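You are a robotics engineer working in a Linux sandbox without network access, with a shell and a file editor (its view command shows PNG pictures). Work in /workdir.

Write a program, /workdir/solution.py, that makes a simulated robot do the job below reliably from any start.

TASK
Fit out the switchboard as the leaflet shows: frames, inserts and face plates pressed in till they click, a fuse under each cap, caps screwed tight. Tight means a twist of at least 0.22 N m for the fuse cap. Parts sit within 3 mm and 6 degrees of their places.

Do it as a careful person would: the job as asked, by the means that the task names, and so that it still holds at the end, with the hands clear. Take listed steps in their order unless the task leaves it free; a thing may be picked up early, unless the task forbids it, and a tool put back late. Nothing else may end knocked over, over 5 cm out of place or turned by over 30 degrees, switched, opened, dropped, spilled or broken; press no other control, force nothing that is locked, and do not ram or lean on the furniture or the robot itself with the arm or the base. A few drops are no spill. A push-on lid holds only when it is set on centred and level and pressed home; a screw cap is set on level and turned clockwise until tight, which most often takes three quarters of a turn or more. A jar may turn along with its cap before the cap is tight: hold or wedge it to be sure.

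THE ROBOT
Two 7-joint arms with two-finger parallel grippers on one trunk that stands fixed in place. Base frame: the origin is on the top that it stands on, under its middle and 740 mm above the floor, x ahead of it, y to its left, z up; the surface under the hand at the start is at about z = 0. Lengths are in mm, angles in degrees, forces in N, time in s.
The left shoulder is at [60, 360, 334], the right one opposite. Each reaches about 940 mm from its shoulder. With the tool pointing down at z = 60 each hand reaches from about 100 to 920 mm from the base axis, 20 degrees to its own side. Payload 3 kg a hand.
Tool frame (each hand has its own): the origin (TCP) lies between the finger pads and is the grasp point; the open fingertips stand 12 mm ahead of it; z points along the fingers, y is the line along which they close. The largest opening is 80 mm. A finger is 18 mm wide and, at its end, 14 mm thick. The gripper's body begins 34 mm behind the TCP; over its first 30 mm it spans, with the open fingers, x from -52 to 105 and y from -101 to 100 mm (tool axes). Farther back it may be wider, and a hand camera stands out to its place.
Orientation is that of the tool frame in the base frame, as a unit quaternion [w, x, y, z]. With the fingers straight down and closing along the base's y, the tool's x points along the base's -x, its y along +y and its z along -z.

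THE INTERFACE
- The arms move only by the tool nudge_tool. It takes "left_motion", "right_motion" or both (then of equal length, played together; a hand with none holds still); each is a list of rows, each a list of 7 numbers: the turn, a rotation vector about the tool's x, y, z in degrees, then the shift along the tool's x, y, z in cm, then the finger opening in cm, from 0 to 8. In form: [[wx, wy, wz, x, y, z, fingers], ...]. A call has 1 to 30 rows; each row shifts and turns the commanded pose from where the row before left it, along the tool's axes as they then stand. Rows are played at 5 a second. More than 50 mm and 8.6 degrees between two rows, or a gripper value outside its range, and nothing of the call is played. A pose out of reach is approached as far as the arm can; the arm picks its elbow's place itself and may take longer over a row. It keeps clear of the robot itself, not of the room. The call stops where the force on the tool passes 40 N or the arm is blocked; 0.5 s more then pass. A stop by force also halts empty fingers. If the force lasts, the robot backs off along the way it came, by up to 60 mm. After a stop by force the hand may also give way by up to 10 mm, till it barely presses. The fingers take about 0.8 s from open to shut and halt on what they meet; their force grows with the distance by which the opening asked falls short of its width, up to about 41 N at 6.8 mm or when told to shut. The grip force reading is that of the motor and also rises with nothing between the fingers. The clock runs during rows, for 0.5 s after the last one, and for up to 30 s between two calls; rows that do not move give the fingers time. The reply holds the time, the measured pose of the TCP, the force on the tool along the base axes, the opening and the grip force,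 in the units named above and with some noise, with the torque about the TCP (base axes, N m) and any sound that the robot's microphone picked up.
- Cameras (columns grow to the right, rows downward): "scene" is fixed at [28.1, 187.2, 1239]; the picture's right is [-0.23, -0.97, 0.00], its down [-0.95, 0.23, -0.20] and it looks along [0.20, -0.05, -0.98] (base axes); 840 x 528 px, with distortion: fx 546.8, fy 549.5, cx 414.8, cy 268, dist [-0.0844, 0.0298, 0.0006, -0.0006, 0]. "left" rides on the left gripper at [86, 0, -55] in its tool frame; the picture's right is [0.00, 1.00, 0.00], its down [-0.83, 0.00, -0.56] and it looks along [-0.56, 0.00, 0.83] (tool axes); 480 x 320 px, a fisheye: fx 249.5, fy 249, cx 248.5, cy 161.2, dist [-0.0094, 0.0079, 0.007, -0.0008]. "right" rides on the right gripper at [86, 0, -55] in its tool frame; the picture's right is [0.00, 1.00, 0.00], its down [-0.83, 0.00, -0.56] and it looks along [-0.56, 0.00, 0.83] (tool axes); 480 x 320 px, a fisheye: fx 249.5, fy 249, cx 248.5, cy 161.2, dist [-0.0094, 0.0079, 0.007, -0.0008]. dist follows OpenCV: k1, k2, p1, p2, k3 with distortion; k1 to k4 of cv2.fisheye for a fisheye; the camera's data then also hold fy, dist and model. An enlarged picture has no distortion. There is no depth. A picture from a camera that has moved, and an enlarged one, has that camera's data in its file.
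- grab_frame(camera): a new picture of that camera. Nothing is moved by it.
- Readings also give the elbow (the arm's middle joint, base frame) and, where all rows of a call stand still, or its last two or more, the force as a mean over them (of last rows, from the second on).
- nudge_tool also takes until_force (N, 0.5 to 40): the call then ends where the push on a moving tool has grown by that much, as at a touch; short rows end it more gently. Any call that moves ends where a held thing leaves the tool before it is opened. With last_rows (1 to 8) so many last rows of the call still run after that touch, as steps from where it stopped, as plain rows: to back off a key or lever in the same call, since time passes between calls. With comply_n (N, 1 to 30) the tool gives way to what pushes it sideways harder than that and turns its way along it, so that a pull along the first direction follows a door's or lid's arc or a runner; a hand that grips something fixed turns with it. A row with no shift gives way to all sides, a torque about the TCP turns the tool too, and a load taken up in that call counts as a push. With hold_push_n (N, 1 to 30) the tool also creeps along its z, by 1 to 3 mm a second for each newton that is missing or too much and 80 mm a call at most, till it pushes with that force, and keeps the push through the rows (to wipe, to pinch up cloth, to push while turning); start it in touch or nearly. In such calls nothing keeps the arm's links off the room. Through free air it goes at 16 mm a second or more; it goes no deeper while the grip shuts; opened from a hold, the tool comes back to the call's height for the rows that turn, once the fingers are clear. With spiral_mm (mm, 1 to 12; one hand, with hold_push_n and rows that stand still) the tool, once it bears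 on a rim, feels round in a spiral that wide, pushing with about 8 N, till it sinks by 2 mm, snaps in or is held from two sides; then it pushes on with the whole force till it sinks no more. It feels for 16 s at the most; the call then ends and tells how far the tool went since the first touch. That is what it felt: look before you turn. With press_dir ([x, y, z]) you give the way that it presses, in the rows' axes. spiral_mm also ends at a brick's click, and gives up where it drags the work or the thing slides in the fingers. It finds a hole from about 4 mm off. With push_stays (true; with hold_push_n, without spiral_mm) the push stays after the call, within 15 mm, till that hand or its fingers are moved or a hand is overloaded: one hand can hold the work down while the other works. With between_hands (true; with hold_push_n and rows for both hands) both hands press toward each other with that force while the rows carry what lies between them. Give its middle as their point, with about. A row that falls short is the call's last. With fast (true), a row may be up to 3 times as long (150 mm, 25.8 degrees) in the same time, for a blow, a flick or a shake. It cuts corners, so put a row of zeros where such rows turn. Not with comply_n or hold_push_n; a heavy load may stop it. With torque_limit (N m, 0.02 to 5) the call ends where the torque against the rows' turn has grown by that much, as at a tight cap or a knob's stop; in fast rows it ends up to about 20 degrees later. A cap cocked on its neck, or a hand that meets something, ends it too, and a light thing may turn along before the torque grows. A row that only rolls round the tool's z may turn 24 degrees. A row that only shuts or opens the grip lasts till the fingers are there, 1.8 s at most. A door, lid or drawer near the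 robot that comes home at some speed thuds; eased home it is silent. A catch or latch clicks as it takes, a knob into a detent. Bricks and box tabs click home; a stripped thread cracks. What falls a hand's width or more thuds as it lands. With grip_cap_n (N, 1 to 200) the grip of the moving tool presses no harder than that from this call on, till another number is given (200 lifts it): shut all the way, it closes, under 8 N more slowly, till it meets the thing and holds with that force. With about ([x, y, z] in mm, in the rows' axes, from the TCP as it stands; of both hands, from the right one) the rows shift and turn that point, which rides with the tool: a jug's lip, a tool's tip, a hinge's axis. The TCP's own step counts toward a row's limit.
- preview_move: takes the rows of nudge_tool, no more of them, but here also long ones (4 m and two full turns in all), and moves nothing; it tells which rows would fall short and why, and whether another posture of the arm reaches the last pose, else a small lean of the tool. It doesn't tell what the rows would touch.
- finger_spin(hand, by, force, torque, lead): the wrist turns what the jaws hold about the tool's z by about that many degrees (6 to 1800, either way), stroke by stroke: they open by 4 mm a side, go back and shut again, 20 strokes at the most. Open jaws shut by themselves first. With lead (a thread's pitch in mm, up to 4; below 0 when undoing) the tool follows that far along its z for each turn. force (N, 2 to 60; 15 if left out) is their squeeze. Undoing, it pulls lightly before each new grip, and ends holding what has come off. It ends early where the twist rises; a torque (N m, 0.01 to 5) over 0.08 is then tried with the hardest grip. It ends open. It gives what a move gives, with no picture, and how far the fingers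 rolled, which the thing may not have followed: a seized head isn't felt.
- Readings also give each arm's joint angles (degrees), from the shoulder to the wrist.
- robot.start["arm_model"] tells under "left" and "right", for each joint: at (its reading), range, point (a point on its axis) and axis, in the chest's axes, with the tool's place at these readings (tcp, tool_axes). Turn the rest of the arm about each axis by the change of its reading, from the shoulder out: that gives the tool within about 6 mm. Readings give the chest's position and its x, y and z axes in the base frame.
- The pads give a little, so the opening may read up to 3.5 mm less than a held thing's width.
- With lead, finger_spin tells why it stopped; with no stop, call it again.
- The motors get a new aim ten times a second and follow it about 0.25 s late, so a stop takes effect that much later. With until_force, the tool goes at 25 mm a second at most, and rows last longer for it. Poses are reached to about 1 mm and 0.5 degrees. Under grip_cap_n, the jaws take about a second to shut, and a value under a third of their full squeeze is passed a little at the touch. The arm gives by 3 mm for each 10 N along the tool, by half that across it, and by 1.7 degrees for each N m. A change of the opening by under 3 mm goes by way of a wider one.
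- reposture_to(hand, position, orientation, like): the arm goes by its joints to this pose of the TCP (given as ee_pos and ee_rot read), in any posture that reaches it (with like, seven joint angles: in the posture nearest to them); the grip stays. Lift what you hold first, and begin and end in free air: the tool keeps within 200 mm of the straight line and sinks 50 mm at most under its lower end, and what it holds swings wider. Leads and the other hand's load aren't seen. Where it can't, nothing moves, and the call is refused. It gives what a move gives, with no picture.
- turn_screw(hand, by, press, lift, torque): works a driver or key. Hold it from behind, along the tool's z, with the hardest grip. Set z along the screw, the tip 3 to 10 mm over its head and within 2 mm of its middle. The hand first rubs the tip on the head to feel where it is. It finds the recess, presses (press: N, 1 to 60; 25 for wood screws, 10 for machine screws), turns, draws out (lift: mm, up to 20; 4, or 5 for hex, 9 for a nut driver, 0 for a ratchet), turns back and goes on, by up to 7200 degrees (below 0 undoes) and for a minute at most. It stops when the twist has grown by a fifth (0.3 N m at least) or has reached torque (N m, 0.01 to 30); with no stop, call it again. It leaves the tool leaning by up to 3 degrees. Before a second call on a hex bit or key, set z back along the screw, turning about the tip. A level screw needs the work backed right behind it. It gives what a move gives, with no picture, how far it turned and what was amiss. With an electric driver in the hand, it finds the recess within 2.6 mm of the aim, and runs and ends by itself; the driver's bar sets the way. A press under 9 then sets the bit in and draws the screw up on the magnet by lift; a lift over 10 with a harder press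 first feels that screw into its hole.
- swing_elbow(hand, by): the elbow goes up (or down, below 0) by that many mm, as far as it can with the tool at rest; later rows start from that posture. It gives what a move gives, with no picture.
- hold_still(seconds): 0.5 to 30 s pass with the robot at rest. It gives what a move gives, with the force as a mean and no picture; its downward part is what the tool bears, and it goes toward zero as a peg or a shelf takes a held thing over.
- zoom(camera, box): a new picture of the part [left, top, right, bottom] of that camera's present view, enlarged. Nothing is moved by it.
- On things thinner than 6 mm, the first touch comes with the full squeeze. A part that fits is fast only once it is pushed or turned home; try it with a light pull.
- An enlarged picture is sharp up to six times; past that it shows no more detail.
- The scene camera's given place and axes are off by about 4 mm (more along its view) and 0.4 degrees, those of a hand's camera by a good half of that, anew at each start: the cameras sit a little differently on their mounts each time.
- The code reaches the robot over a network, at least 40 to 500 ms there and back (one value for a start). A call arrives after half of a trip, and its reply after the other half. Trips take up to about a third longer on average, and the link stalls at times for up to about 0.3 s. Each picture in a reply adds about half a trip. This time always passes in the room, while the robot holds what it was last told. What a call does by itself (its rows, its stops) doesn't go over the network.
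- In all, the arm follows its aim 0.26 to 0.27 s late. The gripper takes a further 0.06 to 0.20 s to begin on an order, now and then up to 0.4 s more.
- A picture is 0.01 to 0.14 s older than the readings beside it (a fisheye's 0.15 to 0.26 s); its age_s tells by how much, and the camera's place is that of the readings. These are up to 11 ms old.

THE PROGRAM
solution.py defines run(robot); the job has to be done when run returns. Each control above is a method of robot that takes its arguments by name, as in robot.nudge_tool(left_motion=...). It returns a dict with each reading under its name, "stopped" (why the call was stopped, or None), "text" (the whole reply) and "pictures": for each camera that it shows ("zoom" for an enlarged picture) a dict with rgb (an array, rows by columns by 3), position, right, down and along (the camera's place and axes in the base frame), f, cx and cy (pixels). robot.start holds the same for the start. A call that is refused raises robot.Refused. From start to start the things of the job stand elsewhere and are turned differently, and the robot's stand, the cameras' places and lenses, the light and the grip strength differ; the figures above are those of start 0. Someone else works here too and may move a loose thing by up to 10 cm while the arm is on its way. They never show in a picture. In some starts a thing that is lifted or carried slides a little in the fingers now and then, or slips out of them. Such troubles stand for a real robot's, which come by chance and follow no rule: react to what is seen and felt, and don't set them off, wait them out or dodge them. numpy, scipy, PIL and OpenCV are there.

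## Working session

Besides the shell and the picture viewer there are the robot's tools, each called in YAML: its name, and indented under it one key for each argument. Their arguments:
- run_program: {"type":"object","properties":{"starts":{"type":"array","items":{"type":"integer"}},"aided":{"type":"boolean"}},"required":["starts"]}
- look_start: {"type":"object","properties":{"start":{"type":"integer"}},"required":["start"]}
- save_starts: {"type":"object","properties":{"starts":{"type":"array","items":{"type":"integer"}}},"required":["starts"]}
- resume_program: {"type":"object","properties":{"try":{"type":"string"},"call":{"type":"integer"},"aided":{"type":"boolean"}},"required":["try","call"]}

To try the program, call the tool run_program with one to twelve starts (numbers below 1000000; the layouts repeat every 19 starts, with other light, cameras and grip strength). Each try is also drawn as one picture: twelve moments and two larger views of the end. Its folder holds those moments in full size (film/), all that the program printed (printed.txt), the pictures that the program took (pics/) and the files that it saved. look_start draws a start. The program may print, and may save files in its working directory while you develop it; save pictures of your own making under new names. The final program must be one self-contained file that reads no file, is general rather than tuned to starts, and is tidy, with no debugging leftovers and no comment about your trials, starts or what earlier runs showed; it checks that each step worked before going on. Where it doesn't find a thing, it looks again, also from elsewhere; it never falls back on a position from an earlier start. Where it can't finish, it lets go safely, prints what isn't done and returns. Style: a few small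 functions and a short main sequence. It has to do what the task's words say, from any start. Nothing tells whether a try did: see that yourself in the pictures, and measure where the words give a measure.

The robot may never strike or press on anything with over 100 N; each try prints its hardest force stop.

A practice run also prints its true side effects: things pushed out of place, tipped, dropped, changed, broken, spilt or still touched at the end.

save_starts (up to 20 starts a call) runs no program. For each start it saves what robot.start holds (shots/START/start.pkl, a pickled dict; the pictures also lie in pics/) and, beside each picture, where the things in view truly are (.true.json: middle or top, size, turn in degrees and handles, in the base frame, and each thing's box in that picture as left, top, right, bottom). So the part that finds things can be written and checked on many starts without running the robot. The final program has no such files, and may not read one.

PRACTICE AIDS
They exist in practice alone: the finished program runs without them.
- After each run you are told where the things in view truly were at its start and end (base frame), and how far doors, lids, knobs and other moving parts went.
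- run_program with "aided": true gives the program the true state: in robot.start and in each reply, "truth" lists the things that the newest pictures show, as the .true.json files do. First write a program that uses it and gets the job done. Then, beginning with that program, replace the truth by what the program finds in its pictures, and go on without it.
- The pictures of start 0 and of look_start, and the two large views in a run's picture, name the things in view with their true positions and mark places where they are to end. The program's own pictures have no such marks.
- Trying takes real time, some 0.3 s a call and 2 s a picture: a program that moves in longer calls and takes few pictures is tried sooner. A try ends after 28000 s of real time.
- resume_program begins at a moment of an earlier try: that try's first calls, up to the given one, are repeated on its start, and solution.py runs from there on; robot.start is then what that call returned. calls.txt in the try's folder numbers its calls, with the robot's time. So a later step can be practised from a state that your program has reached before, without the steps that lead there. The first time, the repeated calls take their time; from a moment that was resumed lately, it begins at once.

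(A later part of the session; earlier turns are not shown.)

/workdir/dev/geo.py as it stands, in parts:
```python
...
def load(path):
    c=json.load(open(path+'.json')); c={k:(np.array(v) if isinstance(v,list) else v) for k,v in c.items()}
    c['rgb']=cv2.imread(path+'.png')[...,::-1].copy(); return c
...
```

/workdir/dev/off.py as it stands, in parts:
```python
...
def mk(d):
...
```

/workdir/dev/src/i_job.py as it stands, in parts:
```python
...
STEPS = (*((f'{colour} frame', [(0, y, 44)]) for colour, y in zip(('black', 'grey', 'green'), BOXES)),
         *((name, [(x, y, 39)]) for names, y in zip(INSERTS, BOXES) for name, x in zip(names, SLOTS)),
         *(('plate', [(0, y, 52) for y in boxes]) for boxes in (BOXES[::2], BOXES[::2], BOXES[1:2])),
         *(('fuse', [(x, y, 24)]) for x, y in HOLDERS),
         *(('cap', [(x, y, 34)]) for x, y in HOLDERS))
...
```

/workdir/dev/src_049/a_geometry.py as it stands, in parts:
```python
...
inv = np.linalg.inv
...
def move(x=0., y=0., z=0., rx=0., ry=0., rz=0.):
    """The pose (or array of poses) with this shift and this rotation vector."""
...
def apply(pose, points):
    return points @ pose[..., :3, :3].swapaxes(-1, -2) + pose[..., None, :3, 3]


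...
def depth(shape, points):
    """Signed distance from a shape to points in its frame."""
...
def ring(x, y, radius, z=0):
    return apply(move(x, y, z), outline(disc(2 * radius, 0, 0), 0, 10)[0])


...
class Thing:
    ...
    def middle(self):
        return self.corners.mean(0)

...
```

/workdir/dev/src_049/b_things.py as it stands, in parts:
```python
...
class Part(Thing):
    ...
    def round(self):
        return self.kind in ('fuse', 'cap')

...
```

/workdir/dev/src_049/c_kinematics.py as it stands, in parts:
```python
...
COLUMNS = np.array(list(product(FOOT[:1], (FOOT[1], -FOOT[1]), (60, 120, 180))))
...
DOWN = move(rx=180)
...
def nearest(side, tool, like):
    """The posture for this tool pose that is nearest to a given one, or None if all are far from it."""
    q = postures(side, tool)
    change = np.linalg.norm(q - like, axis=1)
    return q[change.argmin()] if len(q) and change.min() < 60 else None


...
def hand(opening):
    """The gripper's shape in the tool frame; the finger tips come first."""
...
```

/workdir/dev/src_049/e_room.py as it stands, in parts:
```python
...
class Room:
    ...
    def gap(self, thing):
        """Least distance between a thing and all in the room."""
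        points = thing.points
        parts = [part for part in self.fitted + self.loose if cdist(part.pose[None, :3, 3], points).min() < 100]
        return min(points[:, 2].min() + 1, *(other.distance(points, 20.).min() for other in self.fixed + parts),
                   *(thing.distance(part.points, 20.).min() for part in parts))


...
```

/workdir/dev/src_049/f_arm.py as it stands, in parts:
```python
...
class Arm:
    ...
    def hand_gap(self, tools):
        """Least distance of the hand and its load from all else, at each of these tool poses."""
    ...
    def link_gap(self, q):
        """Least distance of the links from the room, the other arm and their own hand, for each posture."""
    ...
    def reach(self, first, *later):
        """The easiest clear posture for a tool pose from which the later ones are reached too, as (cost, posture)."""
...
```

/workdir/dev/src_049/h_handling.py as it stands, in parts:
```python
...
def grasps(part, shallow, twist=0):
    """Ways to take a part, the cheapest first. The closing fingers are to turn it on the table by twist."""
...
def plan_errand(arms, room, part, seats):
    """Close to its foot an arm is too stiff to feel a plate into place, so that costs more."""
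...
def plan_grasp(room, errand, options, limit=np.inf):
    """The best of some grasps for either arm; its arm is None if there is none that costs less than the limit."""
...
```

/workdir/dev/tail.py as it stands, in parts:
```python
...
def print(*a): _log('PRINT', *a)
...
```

run_program:
  starts: [200,201,202,203,204,205,206,207,208,209,210,211]

```text
start 200: the program ran to its end; ended at 1863 s after 986 calls; force stops 1, the hardest at 40 N; side effects: none; picture: runs/050_start200/film.png
truly, at the start (base frame, mm): cartridge fuse middle [551.0, -194.0, 18.0], turned -24.0 degrees; cartridge fuse middle [489.0, -166.0, 18.0], turned -28.0 degrees; black mounting frame middle [219.0, 480.0, 7.0], turned 7.0 degrees; socket insert middle [140.0, 92.0, 13.0], turned -89.0 degrees; socket insert middle [408.0, -220.0, 13.0], turned -59.0 degrees; socket insert middle [558.0, -86.0, 13.0], turned -171.0 degrees; face plate middle [495.0, 423.0, 5.0], turned -99.0 degrees; grey mounting frame middle [250.0, 779.0, 7.0], turned -27.0 degrees; switch insert middle [504.0, 142.0, 13.0], turned 3.0 degrees; pilot lamp middle [239.0, 266.0, 13.0], turned -75.0 degrees; switch insert middle [312.0, -103.0, 13.0], turned -46.0 degrees; face plate middle [516.0, 523.0, 5.0], turned -91.0 degrees; green mounting frame middle [305.0, 620.0, 7.0], turned 36.0 degrees; blank insert middle [376.0, -327.0, 13.0], turned -103.0 degrees; bell push middle [126.0, -156.0, 13.0], turned 62.0 degrees; blank insert middle [185.0, -45.0, 13.0], turned 87.0 degrees
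truly, at the end (base frame, mm): cartridge fuse middle [301.0, 64.0, 42.0], turned 20.0 degrees; cartridge fuse middle [377.0, 64.0, 42.0], turned 15.0 degrees; black mounting frame middle [340.0, 328.0, 51.0], turned 90.0 degrees; socket insert middle [364.0, 328.0, 52.0], turned -90.0 degrees; socket insert middle [316.0, 328.0, 52.0], turned 90.0 degrees; socket insert middle [340.0, 328.0, 52.0], turned -90.0 degrees; face plate middle [340.0, 328.0, 57.0], turned 90.0 degrees; grey mounting frame middle [340.0, 242.0, 51.0], turned -90.0 degrees; switch insert middle [364.0, 242.0, 52.0], turned 90.0 degrees; pilot lamp middle [340.0, 242.0, 52.0], turned -90.0 degrees; switch insert middle [316.0, 242.0, 52.0], turned -90.0 degrees; face plate middle [340.0, 242.0, 57.0], turned 90.0 degrees; green mounting frame middle [340.0, 156.0, 51.0], turned -90.0 degrees; blank insert middle [316.0, 156.0, 52.0], turned -90.0 degrees; bell push middle [340.0, 156.0, 52.0], turned 90.0 degrees; blank insert middle [364.0, 156.0, 52.0], turned 90.0 degrees
the grey frame is not where it was seen; trying again
this plate does not fit; trying again
the plate slipped out of the fingers; trying again
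this plate does not fit; trying again

start 201: the program ran to its end; ended at 1898 s after 904 calls; force stops 2, the hardest at 40 N; side effects: none; picture: runs/050_start201/film.png
truly, at the start (base frame, mm): cartridge fuse middle [493.0, 204.0, 18.0], turned 68.0 degrees; cartridge fuse middle [525.0, 49.0, 18.0], turned -177.0 degrees; black mounting frame middle [114.0, 491.0, 7.0], turned -180.0 degrees; socket insert middle [444.0, 232.0, 13.0], turned -128.0 degrees; socket insert middle [454.0, -140.0, 13.0], turned 126.0 degrees; socket insert middle [526.0, -201.0, 13.0], turned -53.0 degrees; face plate middle [471.0, 441.0, 5.0], turned -89.0 degrees; grey mounting frame middle [233.0, 707.0, 7.0], turned -110.0 degrees; switch insert middle [184.0, -255.0, 13.0], turned 10.0 degrees; pilot lamp middle [164.0, 110.0, 13.0], turned -112.0 degrees; switch insert middle [268.0, -26.0, 13.0], turned -53.0 degrees; face plate middle [493.0, 549.0, 5.0], turned -107.0 degrees; green mounting frame middle [276.0, 482.0, 7.0], turned 104.0 degrees; blank insert middle [286.0, -130.0, 13.0], turned -143.0 degrees; bell push middle [101.0, -12.0, 13.0], turned 82.0 degrees; blank insert middle [397.0, -110.0, 13.0], turned -102.0 degrees
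truly, at the end (base frame, mm): cartridge fuse middle [302.0, 64.0, 42.0], turned 68.0 degrees; cartridge fuse middle [378.0, 65.0, 42.0], turned -176.0 degrees; black mounting frame middle [340.0, 328.0, 51.0], turned 90.0 degrees; socket insert middle [364.0, 328.0, 52.0], turned -90.0 degrees; socket insert middle [340.0, 328.0, 52.0], turned -90.0 degrees; socket insert middle [316.0, 328.0, 52.0], turned 90.0 degrees; face plate middle [340.0, 328.0, 57.0], turned -90.0 degrees; grey mounting frame middle [340.0, 242.0, 51.0], turned 90.0 degrees; switch insert middle [316.0, 242.0, 52.0], turned -90.0 degrees; pilot lamp middle [340.0, 242.0, 52.0], turned -90.0 degrees; switch insert middle [364.0, 242.0, 52.0], turned 90.0 degrees; face plate middle [340.0, 242.0, 57.0], turned -90.0 degrees; green mounting frame middle [340.0, 156.0, 51.0], turned -90.0 degrees; blank insert middle [316.0, 156.0, 52.0], turned -90.0 degrees; bell push middle [340.0, 156.0, 52.0], turned -90.0 degrees; blank insert middle [364.0, 156.0, 52.0], turned -90.0 degrees
the black frame is not where it was seen; trying again
this plate does not fit; trying again

start 202: the program ran to its end; ended at 1839 s after 1016 calls; force stops 1, the hardest at 40 N; side effects: none; picture: runs/050_start202/film.png
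truly, at the start (base frame, mm): cartridge fuse middle [475.0, 198.0, 18.0], turned -135.0 degrees; cartridge fuse middle [398.0, 242.0, 18.0], turned -155.0 degrees; black mounting frame middle [206.0, 447.0, 7.0], turned 39.0 degrees; socket insert middle [111.0, 39.0, 13.0], turned -161.0 degrees; socket insert middle [500.0, -212.0, 13.0], turned 175.0 degrees; socket insert middle [441.0, 132.0, 13.0], turned 32.0 degrees; face plate middle [411.0, 372.0, 5.0], turned -119.0 degrees; grey mounting frame middle [97.0, 625.0, 7.0], turned 98.0 degrees; switch insert middle [398.0, -184.0, 13.0], turned -73.0 degrees; pilot lamp middle [235.0, -115.0, 13.0], turned 62.0 degrees; switch insert middle [489.0, -330.0, 13.0], turned -144.0 degrees; face plate middle [558.0, 472.0, 5.0], turned -90.0 degrees; green mounting frame middle [82.0, 223.0, 7.0], turned -9.0 degrees; blank insert middle [83.0, -32.0, 13.0], turned 44.0 degrees; bell push middle [147.0, -181.0, 13.0], turned 19.0 degrees; blank insert middle [186.0, 127.0, 13.0], turned 165.0 degrees
truly, at the end (base frame, mm): cartridge fuse middle [328.0, 13.0, 42.0], turned -178.0 degrees; cartridge fuse middle [252.0, 14.0, 42.0], turned 160.0 degrees; black mounting frame middle [290.0, 278.0, 51.0], turned 90.0 degrees; socket insert middle [290.0, 278.0, 52.0], turned 90.0 degrees; socket insert middle [266.0, 278.0, 52.0], turned -90.0 degrees; socket insert middle [314.0, 278.0, 52.0], turned 90.0 degrees; face plate middle [290.0, 278.0, 57.0], turned -90.0 degrees; switch insert middle [314.0, 192.0, 52.0], turned -90.0 degrees; pilot lamp middle [290.0, 192.0, 52.0], turned 90.0 degrees; switch insert middle [266.0, 192.0, 52.0], turned -90.0 degrees; face plate middle [290.0, 192.0, 57.0],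 turned 90.0 degrees; blank insert middle [266.0, 106.0, 52.0], turned -89.0 degrees; bell push middle [290.0, 106.0, 52.0], turned 90.0 degrees; blank insert middle [314.0, 106.0, 52.0], turned 89.0 degrees; face plate middle [290.0, 106.0, 57.0], turned -90.0 degrees; fuse cap middle [252.0, 14.0, 49.0], turned 175.0 degrees
what looked like a switch is a blank; trying again
the plate slipped out of the fingers; trying again

start 203: the program ran to its end; ended at 1653 s after 912 calls; force stops 0; side effects: none; picture: runs/050_start203/film.png
truly, at the start (base frame, mm): cartridge fuse middle [552.0, -499.0, 18.0], turned -86.0 degrees; cartridge fuse middle [226.0, -370.0, 18.0], turned 178.0 degrees; black mounting frame middle [328.0, 203.0, 7.0], turned -58.0 degrees; socket insert middle [179.0, -204.0, 13.0], turned 32.0 degrees; socket insert middle [331.0, -591.0, 13.0], turned -178.0 degrees; socket insert middle [410.0, -444.0, 13.0], turned -149.0 degrees; face plate middle [485.0, 125.0, 5.0], turned -88.0 degrees; grey mounting frame middle [246.0, 314.0, 7.0], turned 74.0 degrees; switch insert middle [486.0, -172.0, 13.0], turned 122.0 degrees; pilot lamp middle [217.0, -456.0, 13.0], turned -85.0 degrees; switch insert middle [485.0, -482.0, 13.0], turned 111.0 degrees; face plate middle [494.0, 222.0, 5.0], turned -93.0 degrees; green mounting frame middle [360.0, 431.0, 7.0], turned -11.0 degrees; blank insert middle [464.0, -109.0, 13.0], turned 149.0 degrees; bell push middle [308.0, -518.0, 13.0], turned 61.0 degrees; blank insert middle [210.0, -268.0, 13.0], turned -82.0 degrees
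truly, at the end (base frame, mm): cartridge fuse middle [302.0, -236.0, 42.0], turned -102.0 degrees; black mounting frame middle [340.0, 28.0, 51.0], turned -90.0 degrees; socket insert middle [364.0, 28.0, 52.0], turned -90.0 degrees; socket insert middle [316.0, 28.0, 52.0], turned -90.0 degrees; socket insert middle [340.0, 28.0, 52.0], turned -90.0 degrees; face plate middle [340.0, 28.0, 57.0], turned -90.0 degrees; grey mounting frame middle [340.0, -58.0, 51.0], turned -90.0 degrees; switch insert middle [364.0, -58.0, 52.0], turned 90.0 degrees; pilot lamp middle [340.0, -58.0, 52.0], turned -90.0 degrees; switch insert middle [316.0, -58.0, 52.0], turned -90.0 degrees; face plate middle [340.0, -58.0, 57.0], turned 90.0 degrees; green mounting frame middle [340.0, -144.0, 51.0], turned -90.0 degrees; blank insert middle [364.0, -144.0, 52.0], turned -90.0 degrees; bell push middle [340.0, -144.0, 52.0], turned 90.0 degrees; blank insert middle [316.0, -144.0, 52.0], turned -90.0 degrees; face plate middle [340.0, -144.0, 57.0], turned -90.0 degrees
the blank slipped out of the fingers; trying again
this plate does not fit; trying again
the plate slipped out of the fingers; trying again

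start 204: the program ran to its end; ended at 2359 s after 1105 calls; force stops 1, the hardest at 40 N; side effects: none; picture: runs/050_start204/film.png
truly, at the start (base frame, mm): cartridge fuse middle [227.0, -163.0, 18.0], turned -107.0 degrees; cartridge fuse middle [162.0, 30.0, 18.0], turned 147.0 degrees; black mounting frame middle [426.0, 518.0, 7.0], turned 98.0 degrees; socket insert middle [463.0, 76.0, 13.0], turned 180.0 degrees; socket insert middle [519.0, -277.0, 13.0], turned 128.0 degrees; socket insert middle [266.0, -247.0, 13.0], turned -170.0 degrees; face plate middle [518.0, 420.0, 5.0], turned -95.0 degrees; grey mounting frame middle [123.0, 517.0, 7.0], turned -31.0 degrees; switch insert middle [329.0, -217.0, 13.0], turned -48.0 degrees; pilot lamp middle [214.0, -55.0, 13.0], turned -89.0 degrees; switch insert middle [382.0, -225.0, 13.0], turned 91.0 degrees; face plate middle [666.0, 513.0, 5.0], turned 79.0 degrees; green mounting frame middle [123.0, 680.0, 7.0], turned -97.0 degrees; blank insert middle [400.0, -137.0, 13.0], turned -107.0 degrees; bell push middle [185.0, 97.0, 13.0], turned -149.0 degrees; blank insert middle [543.0, -182.0, 13.0], turned -23.0 degrees
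truly, at the end (base frame, mm): cartridge fuse middle [301.0, 64.0, 42.0], turned 137.0 degrees; black mounting frame middle [340.0, 328.0, 51.0], turned 90.0 degrees; socket insert middle [364.0, 328.0, 52.0], turned -90.0 degrees; socket insert middle [316.0, 328.0, 52.0], turned -90.0 degrees; socket insert middle [340.0, 328.0, 52.0], turned -90.0 degrees; face plate middle [340.0, 328.0, 57.0], turned 90.0 degrees; grey mounting frame middle [340.0, 242.0, 51.0], turned -90.0 degrees; switch insert middle [364.0, 242.0, 52.0], turned 90.0 degrees; pilot lamp middle [340.0, 242.0, 52.0], turned -90.0 degrees; switch insert middle [316.0, 242.0, 52.0], turned 90.0 degrees; face plate middle [340.0, 242.0, 57.0], turned -90.0 degrees; green mounting frame middle [340.0, 156.0, 51.0], turned 90.0 degrees; blank insert middle [364.0, 156.0, 52.0], turned -89.0 degrees; bell push middle [340.0, 156.0, 52.0], turned -90.0 degrees; blank insert middle [316.0, 156.0, 52.0], turned -90.0 degrees; face plate middle [340.0, 156.0, 57.0], turned -90.0 degrees
the socket is not where it was seen; trying again
the plate slipped out of the fingers; trying again
this plate does not fit; trying again
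the plate slipped out of the fingers; trying again
this plate does not fit; trying again
the plate slipped out of the fingers; trying again
the plate slipped out of the fingers; trying again
the left arm was stopped: stopped (left hand): the force on the tool passed its limit at 40 N (the readings are from after the stop); the commanded pose is now the measured one; trying again

start 205: the program ran to its end; ended at 1604 s after 880 calls; force stops 2, the hardest at 40 N; side effects: none; picture: runs/050_start205/film.png
truly, at the start (base frame, mm): cartridge fuse middle [260.0, -229.0, 18.0], turned -134.0 degrees; cartridge fuse middle [250.0, 250.0, 18.0], turned -103.0 degrees; socket insert middle [161.0, 56.0, 13.0], turned -144.0 degrees; socket insert middle [453.0, -276.0, 13.0], turned -56.0 degrees; socket insert middle [375.0, -132.0, 13.0], turned -80.0 degrees; face plate middle [487.0, 346.0, 5.0], turned -14.0 degrees; grey mounting frame middle [331.0, 542.0, 7.0], turned -69.0 degrees; switch insert middle [124.0, -80.0, 13.0], turned 55.0 degrees; pilot lamp middle [476.0, 151.0, 13.0], turned -106.0 degrees; switch insert middle [290.0, -145.0, 13.0], turned 15.0 degrees; face plate middle [581.0, 493.0, 5.0], turned 55.0 degrees; green mounting frame middle [164.0, 223.0, 7.0], turned -25.0 degrees; blank insert middle [442.0, -141.0, 13.0], turned 145.0 degrees; bell push middle [280.0, -80.0, 13.0], turned 177.0 degrees; blank insert middle [507.0, 46.0, 13.0], turned -93.0 degrees; face plate middle [637.0, 643.0, 5.0], turned -55.0 degrees
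truly, at the end (base frame, mm): cartridge fuse middle [302.0, 63.0, 42.0], turned -88.0 degrees; cartridge fuse middle [378.0, 65.0, 42.0], turned -149.0 degrees; socket insert middle [364.0, 328.0, 52.0], turned 90.0 degrees; socket insert middle [316.0, 328.0, 52.0], turned 90.0 degrees; socket insert middle [340.0, 328.0, 52.0], turned -90.0 degrees; face plate middle [340.0, 328.0, 57.0], turned -90.0 degrees; grey mounting frame middle [340.0, 242.0, 51.0], turned 90.0 degrees; switch insert middle [316.0, 242.0, 52.0], turned 90.0 degrees; pilot lamp middle [340.0, 242.0, 52.0], turned -90.0 degrees; switch insert middle [364.0, 242.0, 52.0], turned 91.0 degrees; face plate middle [340.0, 242.0, 57.0], turned -90.0 degrees; blank insert middle [316.0, 156.0, 52.0], turned 90.0 degrees; bell push middle [340.0, 156.0, 52.0], turned -90.0 degrees; blank insert middle [364.0, 156.0, 52.0], turned -90.0 degrees; face plate middle [340.0, 156.0, 57.0], turned -90.0 degrees; fuse cap middle [378.0, 64.0, 49.0], turned 75.0 degrees
what looked like a green frame is a black frame; trying again
this plate does not fit; trying again

start 206: the program ran to its end; ended at 2335 s after 1006 calls; force stops 1, the hardest at 40 N; side effects: none; picture: runs/050_start206/film.png
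truly, at the start (base frame, mm): cartridge fuse middle [266.0, -446.0, 18.0], turned -22.0 degrees; cartridge fuse middle [448.0, -129.0, 18.0], turned 66.0 degrees; black mounting frame middle [413.0, 335.0, 7.0], turned 122.0 degrees; socket insert middle [193.0, -284.0, 13.0], turned -157.0 degrees; socket insert middle [383.0, -753.0, 13.0], turned -50.0 degrees; socket insert middle [553.0, -708.0, 13.0], turned -137.0 degrees; face plate middle [464.0, 35.0, 5.0], turned -93.0 degrees; grey mounting frame middle [302.0, 112.0, 7.0], turned -170.0 degrees; switch insert middle [152.0, -649.0, 13.0], turned 12.0 degrees; pilot lamp middle [405.0, -548.0, 13.0], turned -99.0 degrees; switch insert middle [200.0, -422.0, 13.0], turned -172.0 degrees; face plate middle [426.0, 183.0, 5.0], turned -88.0 degrees; blank insert middle [500.0, -238.0, 13.0], turned -103.0 degrees; bell push middle [287.0, -677.0, 13.0], turned -86.0 degrees; blank insert middle [568.0, -545.0, 13.0], turned -136.0 degrees; face plate middle [644.0, 175.0, 5.0], turned 73.0 degrees
truly, at the end (base frame, mm): cartridge fuse middle [302.0, -336.0, 42.0], turned 143.0 degrees; cartridge fuse middle [378.0, -336.0, 42.0], turned 66.0 degrees; black mounting frame middle [340.0, -72.0, 51.0], turned 90.0 degrees; socket insert middle [364.0, -72.0, 52.0], turned -90.0 degrees; socket insert middle [316.0, -72.0, 52.0], turned 90.0 degrees; socket insert middle [340.0, -72.0, 52.0], turned -90.0 degrees; face plate middle [340.0, -72.0, 57.0], turned -90.0 degrees; grey mounting frame middle [340.0, -158.0, 51.0], turned -90.0 degrees; switch insert middle [364.0, -158.0, 52.0], turned 90.0 degrees; pilot lamp middle [340.0, -158.0, 52.0], turned -90.0 degrees; switch insert middle [316.0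, -158.0, 52.0], turned 89.0 degrees; face plate middle [340.0, -158.0, 57.0], turned 90.0 degrees; blank insert middle [364.0, -244.0, 52.0], turned -90.0 degrees; bell push middle [340.0, -244.0, 52.0], turned -90.0 degrees; blank insert middle [316.0, -244.0, 52.0], turned 90.0 degrees; face plate middle [340.0, -244.0, 57.0], turned 90.0 degrees
the socket slipped out of the fingers; trying again
this plate does not fit; trying again

start 207: the program ran to its end; ended at 1226 s after 741 calls; force stops 1, the hardest at 40 N; side effects: none; picture: runs/050_start207/film.png
truly, at the start (base frame, mm): cartridge fuse middle [302.0, -441.0, 18.0], turned -96.0 degrees; cartridge fuse middle [157.0, -215.0, 18.0], turned -123.0 degrees; black mounting frame middle [158.0, 163.0, 7.0], turned -80.0 degrees; socket insert middle [211.0, 15.0, 13.0], turned 151.0 degrees; socket insert middle [325.0, -359.0, 13.0], turned -110.0 degrees; socket insert middle [182.0, -447.0, 13.0], turned 170.0 degrees; face plate middle [489.0, -96.0, 5.0], turned 15.0 degrees; grey mounting frame middle [310.0, 364.0, 7.0], turned -64.0 degrees; switch insert middle [571.0, -366.0, 13.0], turned 16.0 degrees; pilot lamp middle [248.0, -444.0, 13.0], turned -115.0 degrees; switch insert middle [336.0, -512.0, 13.0], turned 119.0 degrees; face plate middle [371.0, 191.0, 5.0], turned -108.0 degrees; green mounting frame middle [151.0, -146.0, 7.0], turned 90.0 degrees; blank insert middle [372.0, -433.0, 13.0], turned 121.0 degrees; bell push middle [174.0, -551.0, 13.0], turned 86.0 degrees; blank insert middle [373.0, -585.0, 13.0], turned -33.0 degrees
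truly, at the end (base frame, mm): cartridge fuse middle [302.0, -441.0, 18.0], turned -96.0 degrees; cartridge fuse middle [143.0, -227.0, 18.0], turned -124.0 degrees; socket insert middle [364.0, 28.0, 52.0], turned 91.0 degrees; socket insert middle [340.0, 28.0, 52.0], turned -90.0 degrees; socket insert middle [316.0, 28.0, 52.0], turned -89.0 degrees; face plate middle [340.0, 28.0, 57.0], turned 90.0 degrees; grey mounting frame middle [340.0, -58.0, 51.0], turned -90.0 degrees; switch insert middle [364.0, -58.0, 52.0], turned 90.0 degrees; pilot lamp middle [340.0, -58.0, 52.0], turned 90.0 degrees; switch insert middle [316.0, -58.0, 52.0], turned -90.0 degrees; face plate middle [340.0, -58.0, 57.0], turned -90.0 degrees; green mounting frame middle [340.0, -144.0, 51.0], turned 90.0 degrees; blank insert middle [364.0, -144.0, 52.0], turned 91.0 degrees; bell push middle [340.0, -144.0, 52.0], turned 90.0 degrees; blank insert middle [316.0, -144.0, 52.0], turned 90.0 degrees; face plate middle [340.0, -144.0, 57.0], turned -90.0 degrees
the green frame is not where it was seen; trying again
this plate does not fit; trying again
the left arm fell short of a pose; trying again
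the left arm fell short of a pose; trying again
the left arm fell short of a pose; trying again
the left arm fell short of a pose; trying again
the left arm fell short of a pose; trying again
the left arm fell short of a pose; trying again
the left arm fell short of a pose; trying again
the left arm fell short of a pose; trying again
the left arm fell short of a pose; trying again
the left arm fell short of a pose; trying again
the left arm fell short of a pose; trying again
the left arm fell short of a pose; trying again
the left arm fell short of a pose; trying again
the left arm fell short of a pose; trying again
the left arm fell short of a pose; trying again
the left arm fell short of a pose; trying again
the left arm fell short of a pose; trying again
the left arm fell short of a pose; trying again
the left arm fell short of a pose; trying again
the left arm fell short of a pose; trying again
Stopped: the fuse could not be fitted. Not fitted: fuse, fuse, cap, cap.

start 208: the program ran to its end; ended at 2033 s after 1115 calls; force stops 0; side effects: none; picture: runs/050_start208/film.png
truly, at the start (base frame, mm): cartridge fuse middle [219.0, 64.0, 18.0], turned -100.0 degrees; cartridge fuse middle [445.0, -233.0, 18.0], turned 5.0 degrees; black mounting frame middle [178.0, 251.0, 7.0], turned -168.0 degrees; socket insert middle [162.0, 123.0, 13.0], turned 21.0 degrees; socket insert middle [620.0, -40.0, 13.0], turned 69.0 degrees; socket insert middle [387.0, -120.0, 13.0], turned -137.0 degrees; face plate middle [95.0, 565.0, 5.0], turned 180.0 degrees; grey mounting frame middle [349.0, 700.0, 7.0], turned 136.0 degrees; switch insert middle [73.0, -106.0, 13.0], turned -93.0 degrees; pilot lamp middle [281.0, -112.0, 13.0],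 turned -147.0 degrees; switch insert middle [84.0, 57.0, 13.0], turned 154.0 degrees; face plate middle [485.0, 588.0, 5.0], turned 13.0 degrees; green mounting frame middle [354.0, 481.0, 7.0], turned 110.0 degrees; blank insert middle [307.0, -177.0, 13.0], turned -97.0 degrees; bell push middle [264.0, -60.0, 13.0], turned -4.0 degrees; blank insert middle [86.0, -34.0, 13.0], turned 29.0 degrees
truly, at the end (base frame, mm): cartridge fuse middle [377.0, 65.0, 42.0], turned 122.0 degrees; cartridge fuse middle [301.0, 64.0, 42.0], turned 51.0 degrees; black mounting frame middle [340.0, 328.0, 51.0], turned -90.0 degrees; socket insert middle [364.0, 328.0, 52.0], turned 90.0 degrees; socket insert middle [316.0, 328.0, 52.0], turned -89.0 degrees; socket insert middle [340.0, 328.0, 52.0], turned -90.0 degrees; face plate middle [340.0, 328.0, 57.0], turned 90.0 degrees; grey mounting frame middle [340.0, 242.0, 51.0], turned -90.0 degrees; switch insert middle [316.0, 242.0, 52.0], turned -91.0 degrees; pilot lamp middle [340.0, 242.0, 52.0], turned -90.0 degrees; switch insert middle [364.0, 242.0, 52.0], turned -91.0 degrees; face plate middle [340.0, 242.0, 57.0], turned -90.0 degrees; green mounting frame middle [340.0, 156.0, 51.0], turned 90.0 degrees; blank insert middle [364.0, 156.0, 52.0], turned -90.0 degrees; bell push middle [340.0, 156.0, 52.0], turned 90.0 degrees; blank insert middle [316.0, 156.0, 52.0], turned -90.0 degrees
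the black frame is not where it was seen; trying again
the black frame cannot be reached; trying again
what looked like a switch is a blank; trying again
this plate does not fit; trying again
the plate does not go in; trying again
this plate does not fit; trying again

start 209: the program ran to its end; ended at 1687 s after 884 calls; force stops 0; side effects: none; picture: runs/050_start209/film.png
truly, at the start (base frame, mm): cartridge fuse middle [517.0, -231.0, 18.0], turned 101.0 degrees; cartridge fuse middle [274.0, -172.0, 18.0], turned -87.0 degrees; black mounting frame middle [250.0, 412.0, 7.0], turned -38.0 degrees; socket insert middle [562.0, -157.0, 13.0], turned 114.0 degrees; socket insert middle [221.0, -299.0, 13.0], turned -170.0 degrees; socket insert middle [422.0, -400.0, 13.0], turned -153.0 degrees; face plate middle [483.0, 332.0, 5.0], turned -94.0 degrees; grey mounting frame middle [137.0, 562.0, 7.0], turned 178.0 degrees; switch insert middle [187.0, -23.0, 13.0], turned 157.0 degrees; pilot lamp middle [650.0, -224.0, 13.0], turned 125.0 degrees; switch insert middle [168.0, -232.0, 13.0], turned -172.0 degrees; face plate middle [464.0, 471.0, 5.0], turned -90.0 degrees; green mounting frame middle [144.0, 177.0, 7.0], turned 60.0 degrees; blank insert middle [210.0, 58.0, 13.0], turned -42.0 degrees; bell push middle [132.0, -120.0, 13.0], turned -77.0 degrees; blank insert middle [327.0, -150.0, 13.0], turned -104.0 degrees
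truly, at the end (base frame, mm): cartridge fuse middle [302.0, -35.0, 42.0], turned 146.0 degrees; cartridge fuse middle [379.0, -36.0, 42.0], turned -89.0 degrees; black mounting frame middle [340.0, 228.0, 51.0], turned -90.0 degrees; socket insert middle [364.0, 228.0, 52.0], turned 89.0 degrees; socket insert middle [340.0, 228.0, 52.0], turned -90.0 degrees; socket insert middle [316.0, 228.0, 52.0], turned -90.0 degrees; face plate middle [340.0, 228.0, 57.0], turned 90.0 degrees; grey mounting frame middle [340.0, 142.0, 51.0], turned -90.0 degrees; switch insert middle [364.0, 142.0, 52.0], turned 90.0 degrees; pilot lamp middle [340.0, 142.0, 52.0], turned -90.0 degrees; switch insert middle [316.0, 142.0, 52.0], turned 90.0 degrees; face plate middle [340.0, 142.0, 57.0], turned -90.0 degrees; green mounting frame middle [340.0, 56.0, 51.0], turned 90.0 degrees; blank insert middle [364.0, 56.0, 52.0], turned -89.0 degrees; bell push middle [340.0, 56.0, 52.0], turned -90.0 degrees; blank insert middle [316.0, 56.0, 52.0], turned -90.0 degrees
the plate slipped out of the fingers; trying again
this plate does not fit; trying again

start 210: the program ran to its end; ended at 1767 s after 1000 calls; force stops 0; side effects: none; picture: runs/050_start210/film.png
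truly, at the start (base frame, mm): cartridge fuse middle [370.0, 10.0, 6.0], turned 90.0 degrees; cartridge fuse middle [254.0, 118.0, 18.0], turned 147.0 degrees; black mounting frame middle [161.0, 197.0, 7.0], turned 117.0 degrees; socket insert middle [305.0, -102.0, 13.0], turned 166.0 degrees; socket insert middle [347.0, -328.0, 13.0], turned -67.0 degrees; socket insert middle [509.0, 63.0, 13.0], turned 142.0 degrees; face plate middle [512.0, 179.0, 5.0], turned -1.0 degrees; grey mounting frame middle [289.0, 724.0, 7.0], turned 52.0 degrees; pilot lamp middle [555.0, -115.0, 13.0], turned 52.0 degrees; switch insert middle [454.0, -187.0, 13.0], turned 174.0 degrees; face plate middle [383.0, 487.0, 5.0], turned -89.0 degrees; green mounting frame middle [619.0, 531.0, 7.0], turned -10.0 degrees; blank insert middle [387.0, -258.0, 13.0], turned 176.0 degrees; blank insert middle [202.0, -311.0, 13.0], turned 97.0 degrees; face plate middle [434.0, 723.0, 5.0], turned -50.0 degrees; fuse cap middle [228.0, -65.0, 15.0], turned 83.0 degrees
truly, at the end (base frame, mm): cartridge fuse middle [302.0, 64.0, 42.0], turned 121.0 degrees; cartridge fuse middle [377.0, 65.0, 42.0], turned 146.0 degrees; black mounting frame middle [340.0, 328.0, 51.0], turned 90.0 degrees; socket insert middle [340.0, 328.0, 52.0], turned -90.0 degrees; socket insert middle [316.0, 328.0, 52.0], turned 90.0 degrees; socket insert middle [364.0, 328.0, 52.0], turned 90.0 degrees; face plate middle [340.0, 328.0, 57.0], turned -90.0 degrees; grey mounting frame middle [340.0, 242.0, 51.0], turned 90.0 degrees; switch insert middle [316.0, 242.0, 52.0], turned -90.0 degrees; pilot lamp middle [340.0, 242.0, 52.0], turned 90.0 degrees; switch insert middle [364.0, 242.0, 52.0],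 turned -90.0 degrees; face plate middle [340.0, 242.0, 57.0], turned 90.0 degrees; green mounting frame middle [340.0, 156.0, 51.0], turned -90.0 degrees; blank insert middle [364.0, 156.0, 52.0], turned -90.0 degrees; bell push middle [340.0, 156.0, 52.0], turned 90.0 degrees; blank insert middle [316.0, 156.0, 52.0], turned 90.0 degrees
the switch is not between the fingers; trying again
this plate does not fit; trying again
the fuse is not between the fingers; trying again

start 211: the program ran to its end; ended at 1509 s after 828 calls; force stops 0; side effects: none; picture: runs/050_start211/film.png
truly, at the start (base frame, mm): cartridge fuse middle [399.0, -197.0, 18.0], turned -97.0 degrees; cartridge fuse middle [292.0, -184.0, 18.0], turned 59.0 degrees; socket insert middle [341.0, -291.0, 13.0], turned 100.0 degrees; socket insert middle [188.0, -189.0, 13.0], turned 86.0 degrees; socket insert middle [445.0, -290.0, 13.0], turned 45.0 degrees; face plate middle [481.0, 151.0, 5.0], turned 10.0 degrees; grey mounting frame middle [437.0, 334.0, 7.0], turned -92.0 degrees; switch insert middle [423.0, -431.0, 13.0], turned 175.0 degrees; pilot lamp middle [210.0, 46.0, 13.0], turned 33.0 degrees; switch insert middle [481.0, -384.0, 13.0], turned -172.0 degrees; face plate middle [486.0, 463.0, 5.0], turned -118.0 degrees; green mounting frame middle [131.0, 70.0, 7.0], turned -173.0 degrees; blank insert middle [501.0, 15.0, 13.0], turned -135.0 degrees; bell push middle [212.0, -21.0, 13.0], turned 107.0 degrees; blank insert middle [124.0, -167.0, 13.0], turned 98.0 degrees; face plate middle [410.0, 606.0, 5.0], turned -81.0 degrees
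truly, at the end (base frame, mm): cartridge fuse middle [302.0, -37.0, 42.0], turned -97.0 degrees; socket insert middle [340.0, 228.0, 52.0], turned 90.0 degrees; socket insert middle [364.0, 228.0, 52.0], turned 91.0 degrees; socket insert middle [316.0, 228.0, 52.0], turned 91.0 degrees; face plate middle [340.0, 228.0, 57.0], turned -90.0 degrees; grey mounting frame middle [340.0, 142.0, 51.0], turned -90.0 degrees; switch insert middle [316.0, 142.0, 52.0], turned -90.0 degrees; pilot lamp middle [340.0, 142.0, 52.0], turned 90.0 degrees; switch insert middle [364.0, 142.0, 52.0], turned -90.0 degrees; face plate middle [340.0, 142.0, 57.0], turned -90.0 degrees; blank insert middle [364.0, 56.0, 52.0], turned -90.0 degrees; bell push middle [340.0, 56.0, 52.0], turned 90.0 degrees; blank insert middle [316.0, 56.0, 52.0], turned 90.0 degrees; face plate middle [340.0, 56.0, 57.0], turned -90.0 degrees; fuse cap middle [378.0, -36.0, 49.0], turned 75.0 degrees; fuse cap middle [302.0, -36.0, 49.0], turned 32.0 degrees
this plate does not fit; trying again
the plate slipped out of the fingers; trying again
```

```bash
cd /workdir; cp solution.py dev/final_050.py; ls runs/050_start207; sed -n '672,712p' runs/050_start207/calls.txt | tr '\n' ';' | cut -c1-1500; ls runs/050_start207/pics | tail -4; cat runs/050_start207/pics/$(ls runs/050_start207/pics | grep json | tail -1) | tr -d ' \n' | cut -c1-400
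```

```text
calls.txt
film
film.png
pics
printed.txt
solution.py
672 1177.6 s nudge_tool;673 1178.5 s nudge_tool;674 1179.6 s nudge_tool;675 1180.5 s nudge_tool;676 1181.7 s nudge_tool;677 1182.6 s nudge_tool;678 1183.8 s nudge_tool;679 1184.7 s nudge_tool;680 1185.8 s nudge_tool;681 1186.8 s nudge_tool;682 1187.9 s nudge_tool;683 1188.9 s nudge_tool;684 1190.0 s nudge_tool;685 1190.9 s nudge_tool;686 1192.1 s nudge_tool;687 1193.0 s nudge_tool;688 1194.2 s nudge_tool;689 1195.2 s nudge_tool;690 1196.4 s nudge_tool;691 1197.3 s nudge_tool;692 1198.4 s nudge_tool;693 1199.3 s nudge_tool;694 1200.5 s nudge_tool;695 1201.5 s nudge_tool;696 1202.6 s nudge_tool;697 1203.5 s nudge_tool;698 1204.6 s nudge_tool;699 1205.6 s nudge_tool;700 1206.8 s nudge_tool;701 1207.7 s nudge_tool;702 1208.9 s nudge_tool;703 1209.8 s nudge_tool;704 1210.9 s nudge_tool;705 1211.8 s nudge_tool;706 1213.0 s nudge_tool;707 1213.9 s nudge_tool;708 1215.1 s nudge_tool;709 1216.0 s nudge_tool;710 1217.2 s nudge_tool;711 1218.1 s nudge_tool;712 1219.2 s nudge_tool;
725_zoom.json
725_zoom.png
729_zoom.json
729_zoom.png
{"position":[155.1,-129.3,117.7],"right":[1.0,-0.0016,-0.0009],"down":[-0.0008,-0.8268,0.5625],"along":[-0.0017,-0.5625,-0.8268],"f":612.8,"cx":245.7,"cy":203.6,"age_s":0.202}
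```

View /workdir/runs/050_start207/film.png

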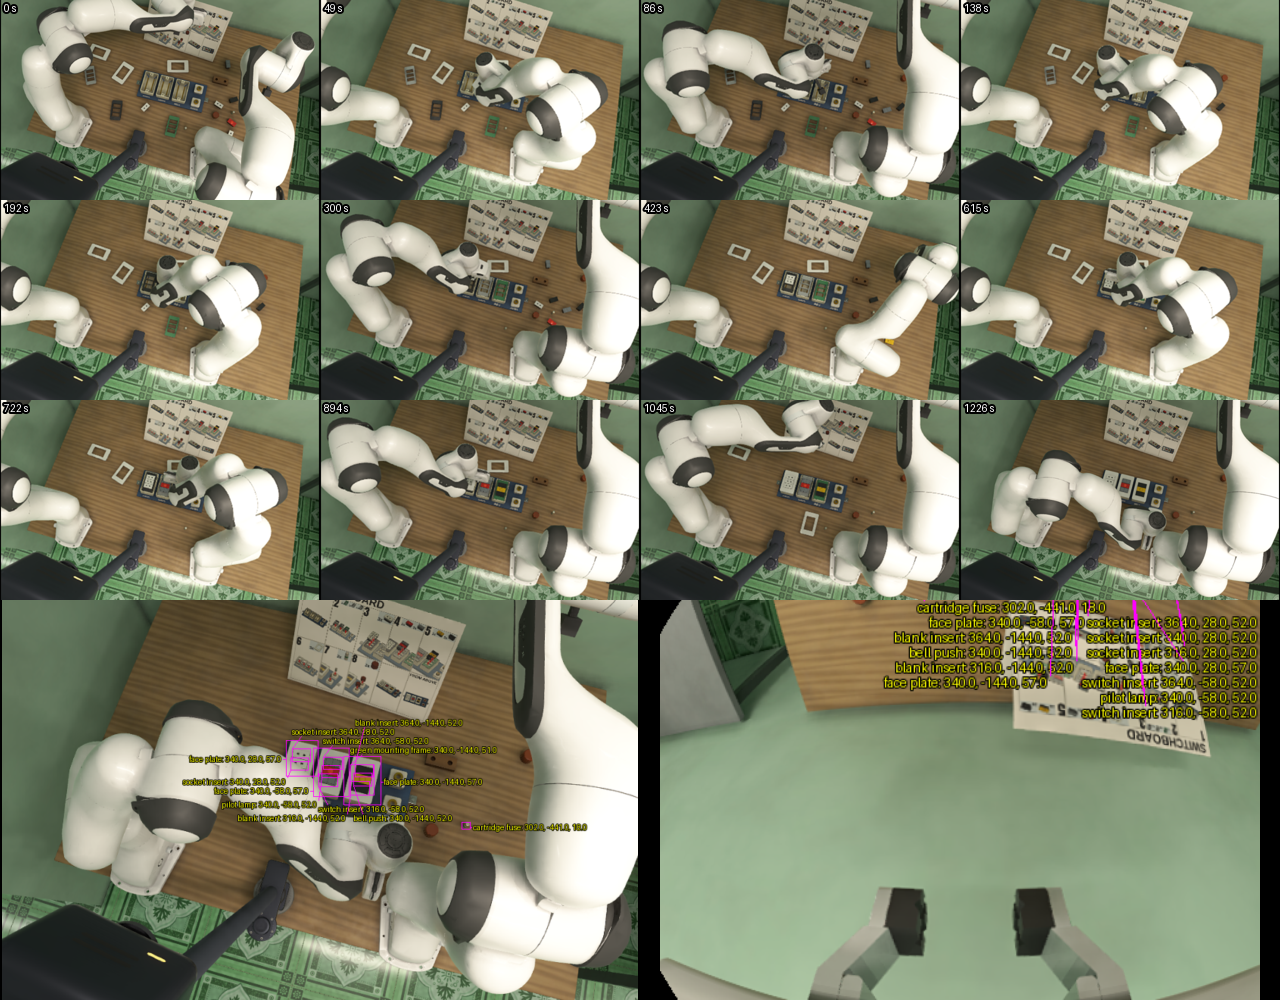

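```bash
cd /workdir; awk '{print $1, $2, $4}' runs/050_start207/calls.txt | sed -n '640,690p' | tr '\n' ';' | sed 's/_tool//g; s/ure_to//g'; echo; wc -l runs/050_start207/calls.txt; for f in $(ls runs/050_start207/pics | grep json | tail -8); do echo $f $(cat runs/050_start207/pics/$f | tr -d ' \n' | cut -c1-140); done; cat /tmp/t12.py; grep -h "out of reach\|short" runs/04[6-9]_*/log.txt | cut -c1-330 | head -8
```

```text
640 1121.0 zoom;641 1122.6 repost;642 1124.1 nudge;643 1125.1 repost;644 1130.4 nudge;645 1133.7 nudge;646 1134.6 nudge;647 1137.8 nudge;648 1139.3 nudge;649 1140.3 nudge;650 1141.4 nudge;651 1142.3 repost;652 1146.2 nudge;653 1147.6 nudge;654 1149.8 repost;655 1150.0 zoom;656 1152.8 repost;657 1155.3 repost;658 1155.5 zoom;659 1157.9 repost;660 1159.9 repost;661 1160.1 zoom;662 1162.1 repost;663 1162.3 zoom;664 1165.7 nudge;665 1168.1 repost;666 1169.5 repost;667 1169.7 zoom;668 1170.8 repost;669 1173.1 nudge;670 1174.1 repost;671 1175.4 nudge;672 1177.6 nudge;673 1178.5 nudge;674 1179.6 nudge;675 1180.5 nudge;676 1181.7 nudge;677 1182.6 nudge;678 1183.8 nudge;679 1184.7 nudge;680 1185.8 nudge;681 1186.8 nudge;682 1187.9 nudge;683 1188.9 nudge;684 1190.0 nudge;685 1190.9 nudge;686 1192.1 nudge;687 1193.0 nudge;688 1194.2 nudge;689 1195.2 nudge;690 1196.4 nudge;
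718 runs/050_start207/calls.txt
689_zoom.json {"position":[159.6,-129.8,349.4],"right":[-0.0026,1.0,-0.0033],"down":[0.9775,0.0032,0.2108],"along":[0.2108,-0.0026,-0.9775],"f":377.7,"cx"
692_zoom.json {"position":[245.3,-128.3,127.4],"right":[0.0018,-1.0,0.0021],"down":[-0.8269,-0.0003,0.5623],"along":[-0.5623,-0.0028,-0.8269],"f":606.7,"c
701_zoom.json {"position":[423.8,-57.2,150.5],"right":[0.0058,-1.0,0.0045],"down":[-0.8275,-0.0022,0.5615],"along":[-0.5614,-0.0069,-0.8275],"f":370.7,"cx
716_zoom.json {"position":[561.5,-103.4,306.7],"right":[0.0022,-1.0,-0.0017],"down":[-0.6629,-0.0027,0.7486],"along":[-0.7486,-0.0006,-0.6629],"f":310.5,"
719_zoom.json {"position":[227.4,89.5,307.0],"right":[0.8664,0.4995,-0.0036],"down":[0.3351,-0.5758,0.7457],"along":[0.3703,-0.6473,-0.6662],"f":371.2,"cx
723_zoom.json {"position":[167.8,-247.3,306.9],"right":[-0.0952,0.9215,0.3767],"down":[0.7729,-0.1701,0.6113],"along":[0.6273,0.3493,-0.696],"f":337.0,"cx
725_zoom.json {"position":[156.1,-215.8,349.2],"right":[-0.0016,1.0,-0.0005],"down":[0.9772,0.0017,0.2122],"along":[0.2122,-0.0001,-0.9772],"f":377.7,"cx"
729_zoom.json {"position":[155.1,-129.3,117.7],"right":[1.0,-0.0016,-0.0009],"down":[-0.0008,-0.8268,0.5625],"along":[-0.0017,-0.5625,-0.8268],"f":612.8,"
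from off import *
files = {}
for f in sorted(glob.glob('/workdir/runs/04*_start*/state00.pkl')): files[int(f.split('start')[1].split('/')[0]) % 19] = f
def at(a, q): a.joints = q.copy(); a.tool = a.aim = forward(a.side, q)[0]
def way(a, q): return '' if a.route(q, 30) else '+' if a.route(q, 150) else ' NOWAY'
for lay in map(int, sys.argv[1:]):
    arms, room = mk(pickle.load(open(files[lay], 'rb'))); out = []; room.trail = [np.zeros(2)]
    for name, places in STEPS:
        seats = [room.board.pose @ move(*p) for p in places]
        seats = [s for s in seats if not any(np.allclose(s, p.pose) for p in room.fitted)]
        c = [p for p in room.loose if p.name == name] or [p for p in room.loose if p.name in ('switch', 'blank') and name in ('switch', 'blank')]
        if not c: out.append(f'{name} UNSEEN'); continue
        part = c[0]
        for k in range(4):
            e = plan_errand(arms, room, part, seats)
            for tw in (0, 15, -15, 30, -30, 45, -45):
                g = plan_grasp(room, e, grasps(part, e.shallow, tw))
                if g.arm: break
            if g.arm is None: out.append(f'{name} {part.middle.round()} NONE'); break
            a = g.arm; a.width = g.opening; w = way(a, g.posture); lean = np.degrees(np.arccos(-g.tool[2, 2].clip(-1, 1)))
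            if w or lean > 5 or tw or g.cost > 28: out.append(f'[{name} {part.middle[:2].round()} {a.side[0]} c{g.cost:.0f} lean{lean:.0f} tw{tw}{w}]')
            at(a, g.posture); a.width = g.width - 1
            room.loose.remove(part); part.pose = g.held; a.load = part
            if g.ready: q = plan_delivery(a, part, seats[0], turns(part, 45))[1]; rest = seats[0]
            else: q, held, rest = plan_set_down(a, room, e, 90)
            w = ' NODELIV' if q is None else way(a, q)
            if w or not g.ready: out.append(f"{part.kind[:2]}{k}{a.side[0]}{w}")
            part.pose = rest; a.load = None; at(a, PARKED); a.width = 80; room.loose.append(part)
            if g.ready: break
        room.loose.remove(part); part.pose = seats[0]; room.fitted.append(part)
    print(lay, *out, flush=True)
[ 68  146.4]     nudge_ l [-22.8, 519.6, 86.6] F [0.3, 0.3, -0.3] w 33.6  left hand out of reach, approached as far as the arm can: row 6 (row 6: the arm would meet the robot's body; short by 5.0 mm and 1.0 degrees)
[ 68  146.4] PRINT the left arm fell short of a pose; trying again
[ 69  125.6]     nudge_ l [-19.9, 520.3, 86.8] F [-0.2, -0.3, 0.5] w 34.2  left hand out of reach, approached as far as the arm can: row 6 (row 6: the arm would meet the robot's body; short by 5.0 mm and 1.0 degrees)
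[ 69  125.6] PRINT the left arm fell short of a pose; trying again
```

```bash
cd /workdir; dev/build; cat > /tmp/t18.py <<'E'
from off import *
d = pickle.load(open('/workdir/runs/048_start131/state15.pkl','rb')); arms, room = mk(d)
print([(p.name, p.middle.round()) for p in room.loose])
part = min(room.loose, key=lambda p: np.linalg.norm(p.middle[:2] - [157, -215]))
seat = [room.board.pose @ move(*[p for n,p in STEPS if n==part.name][0][0])]
e = plan_errand(arms, room, part, seat); g = plan_grasp(room, e, grasps(part, e.shallow))
print(g.arm.side, g.cost, g.hover, g.tool, g.posture)
a = arms[0]; tool = move(155.5, -215.3, 35.8) @ move(rz=90) @ DOWN; print(tool)
q = a.reach(move(z=27.5) @ tool, tool); print(q); q = q[1]
room.loose.remove(part); a.load = replace(part, pose=inv(tool) @ part.pose); a.aim = tool; a.width = 11; a.joints = q
up, asides = move(z=27.5), move(*ring(0, 0, 20, 3).T) @ a.aim
print(room.gap(replace(a.load, pose=up @ a.aim @ a.load.pose)), ring(0,0,20,3)[:, :2].T, a.hand_gap(asides), a.hand_gap(up @ asides), a.hand_gap(tool), a.hand_gap(up @ tool), sep='\n')
for z in (0, 27.5, 55): print(z, depth(hand(80), apply(inv(move(z=z) @ tool), COLUMNS))[:3], a.link_gap(nearest('left', move(z=z) @ tool, q)[None]))
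E
dev/py /tmp/t18.py; grep -A8 "found fuse \[1[56]" runs/048_start131/log.txt | cut -c1-170; dev/log 048_start131 680 800 | grep -A8 "found fuse \[1[56]" | cut -c1-170
```

```text
1935 solution.py
[('fuse', array([ 158., -213.,   18.])), ('cap', array([ 265., -354.,   15.])), ('stand', array([ 464., -346.,   10.])), ('fuse', array([ 298., -442.,   18.])), ('cap', array([ 544., -581.,   15.])), ('fuse', array([ 157., -214.,   18.]))]
left 17.139544285657486 27.5 [[   0.5     0.87    0.    157.  ]
 [   0.87   -0.5    -0.   -214.  ]
 [   0.      0.     -1.     35.8 ]
 [   0.      0.      0.      1.  ]] [ 73.59  30.99   6.49 119.52  -6.72  29.82 -35.  ]
[[   0.     1.     0.   155.5]
 [   1.    -0.    -0.  -215.3]
 [   0.     0.    -1.    35.8]
 [   0.     0.     0.     1. ]]
(inf, None)Traceback (most recent call last):
  File "/tmp/t18.py", line 12, in <module>
    print(room.gap(replace(a.load, pose=up @ a.aim @ a.load.pose)), ring(0,0,20,3)[:, :2].T, a.hand_gap(asides), a.hand_gap(up @ asides), a.hand_gap(tool), a.hand_gap(up @ tool), sep='\n')
                                                                                             ~~~~~~~~~~^^^^^^^^
  File "/workdir/solution.py", line 833, in hand_gap
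    other_hand, other_balls = self.neighbour()
                              ~~~~~~~~~~~~~~^^
  File "/workdir/solution.py", line 826, in neighbour
    tool, balls = forward(self.other.side, PARKED if self.parked else self.other.joints)
                                                     ^^^^^^^^^^^
  File "/workdir/solution.py", line 822, in parked
    return abs(self.joints - PARKED).max() < 15
               ~~~~~~~~~~~~^~~~~~~~
TypeError: unsupported operand type(s) for -: 'NoneType' and 'float'
```

```bash
cd /workdir/runs/050_start207; python -c "
import cv2,glob,numpy as np
ims=[cv2.imread(f) for f in ('pics/725_zoom.png','pics/729_zoom.png')]+[cv2.imread(glob.glob('film/11_*')[0])[250:528,330:660]]; ims=[cv2.resize(i,(int(i.shape[1]*450/i.shape[0]),450),interpolation=cv2.INTER_CUBIC) for i in ims]
cv2.imwrite('/tmp/a.png',np.hstack(ims))"
```

```text
(no output)
```

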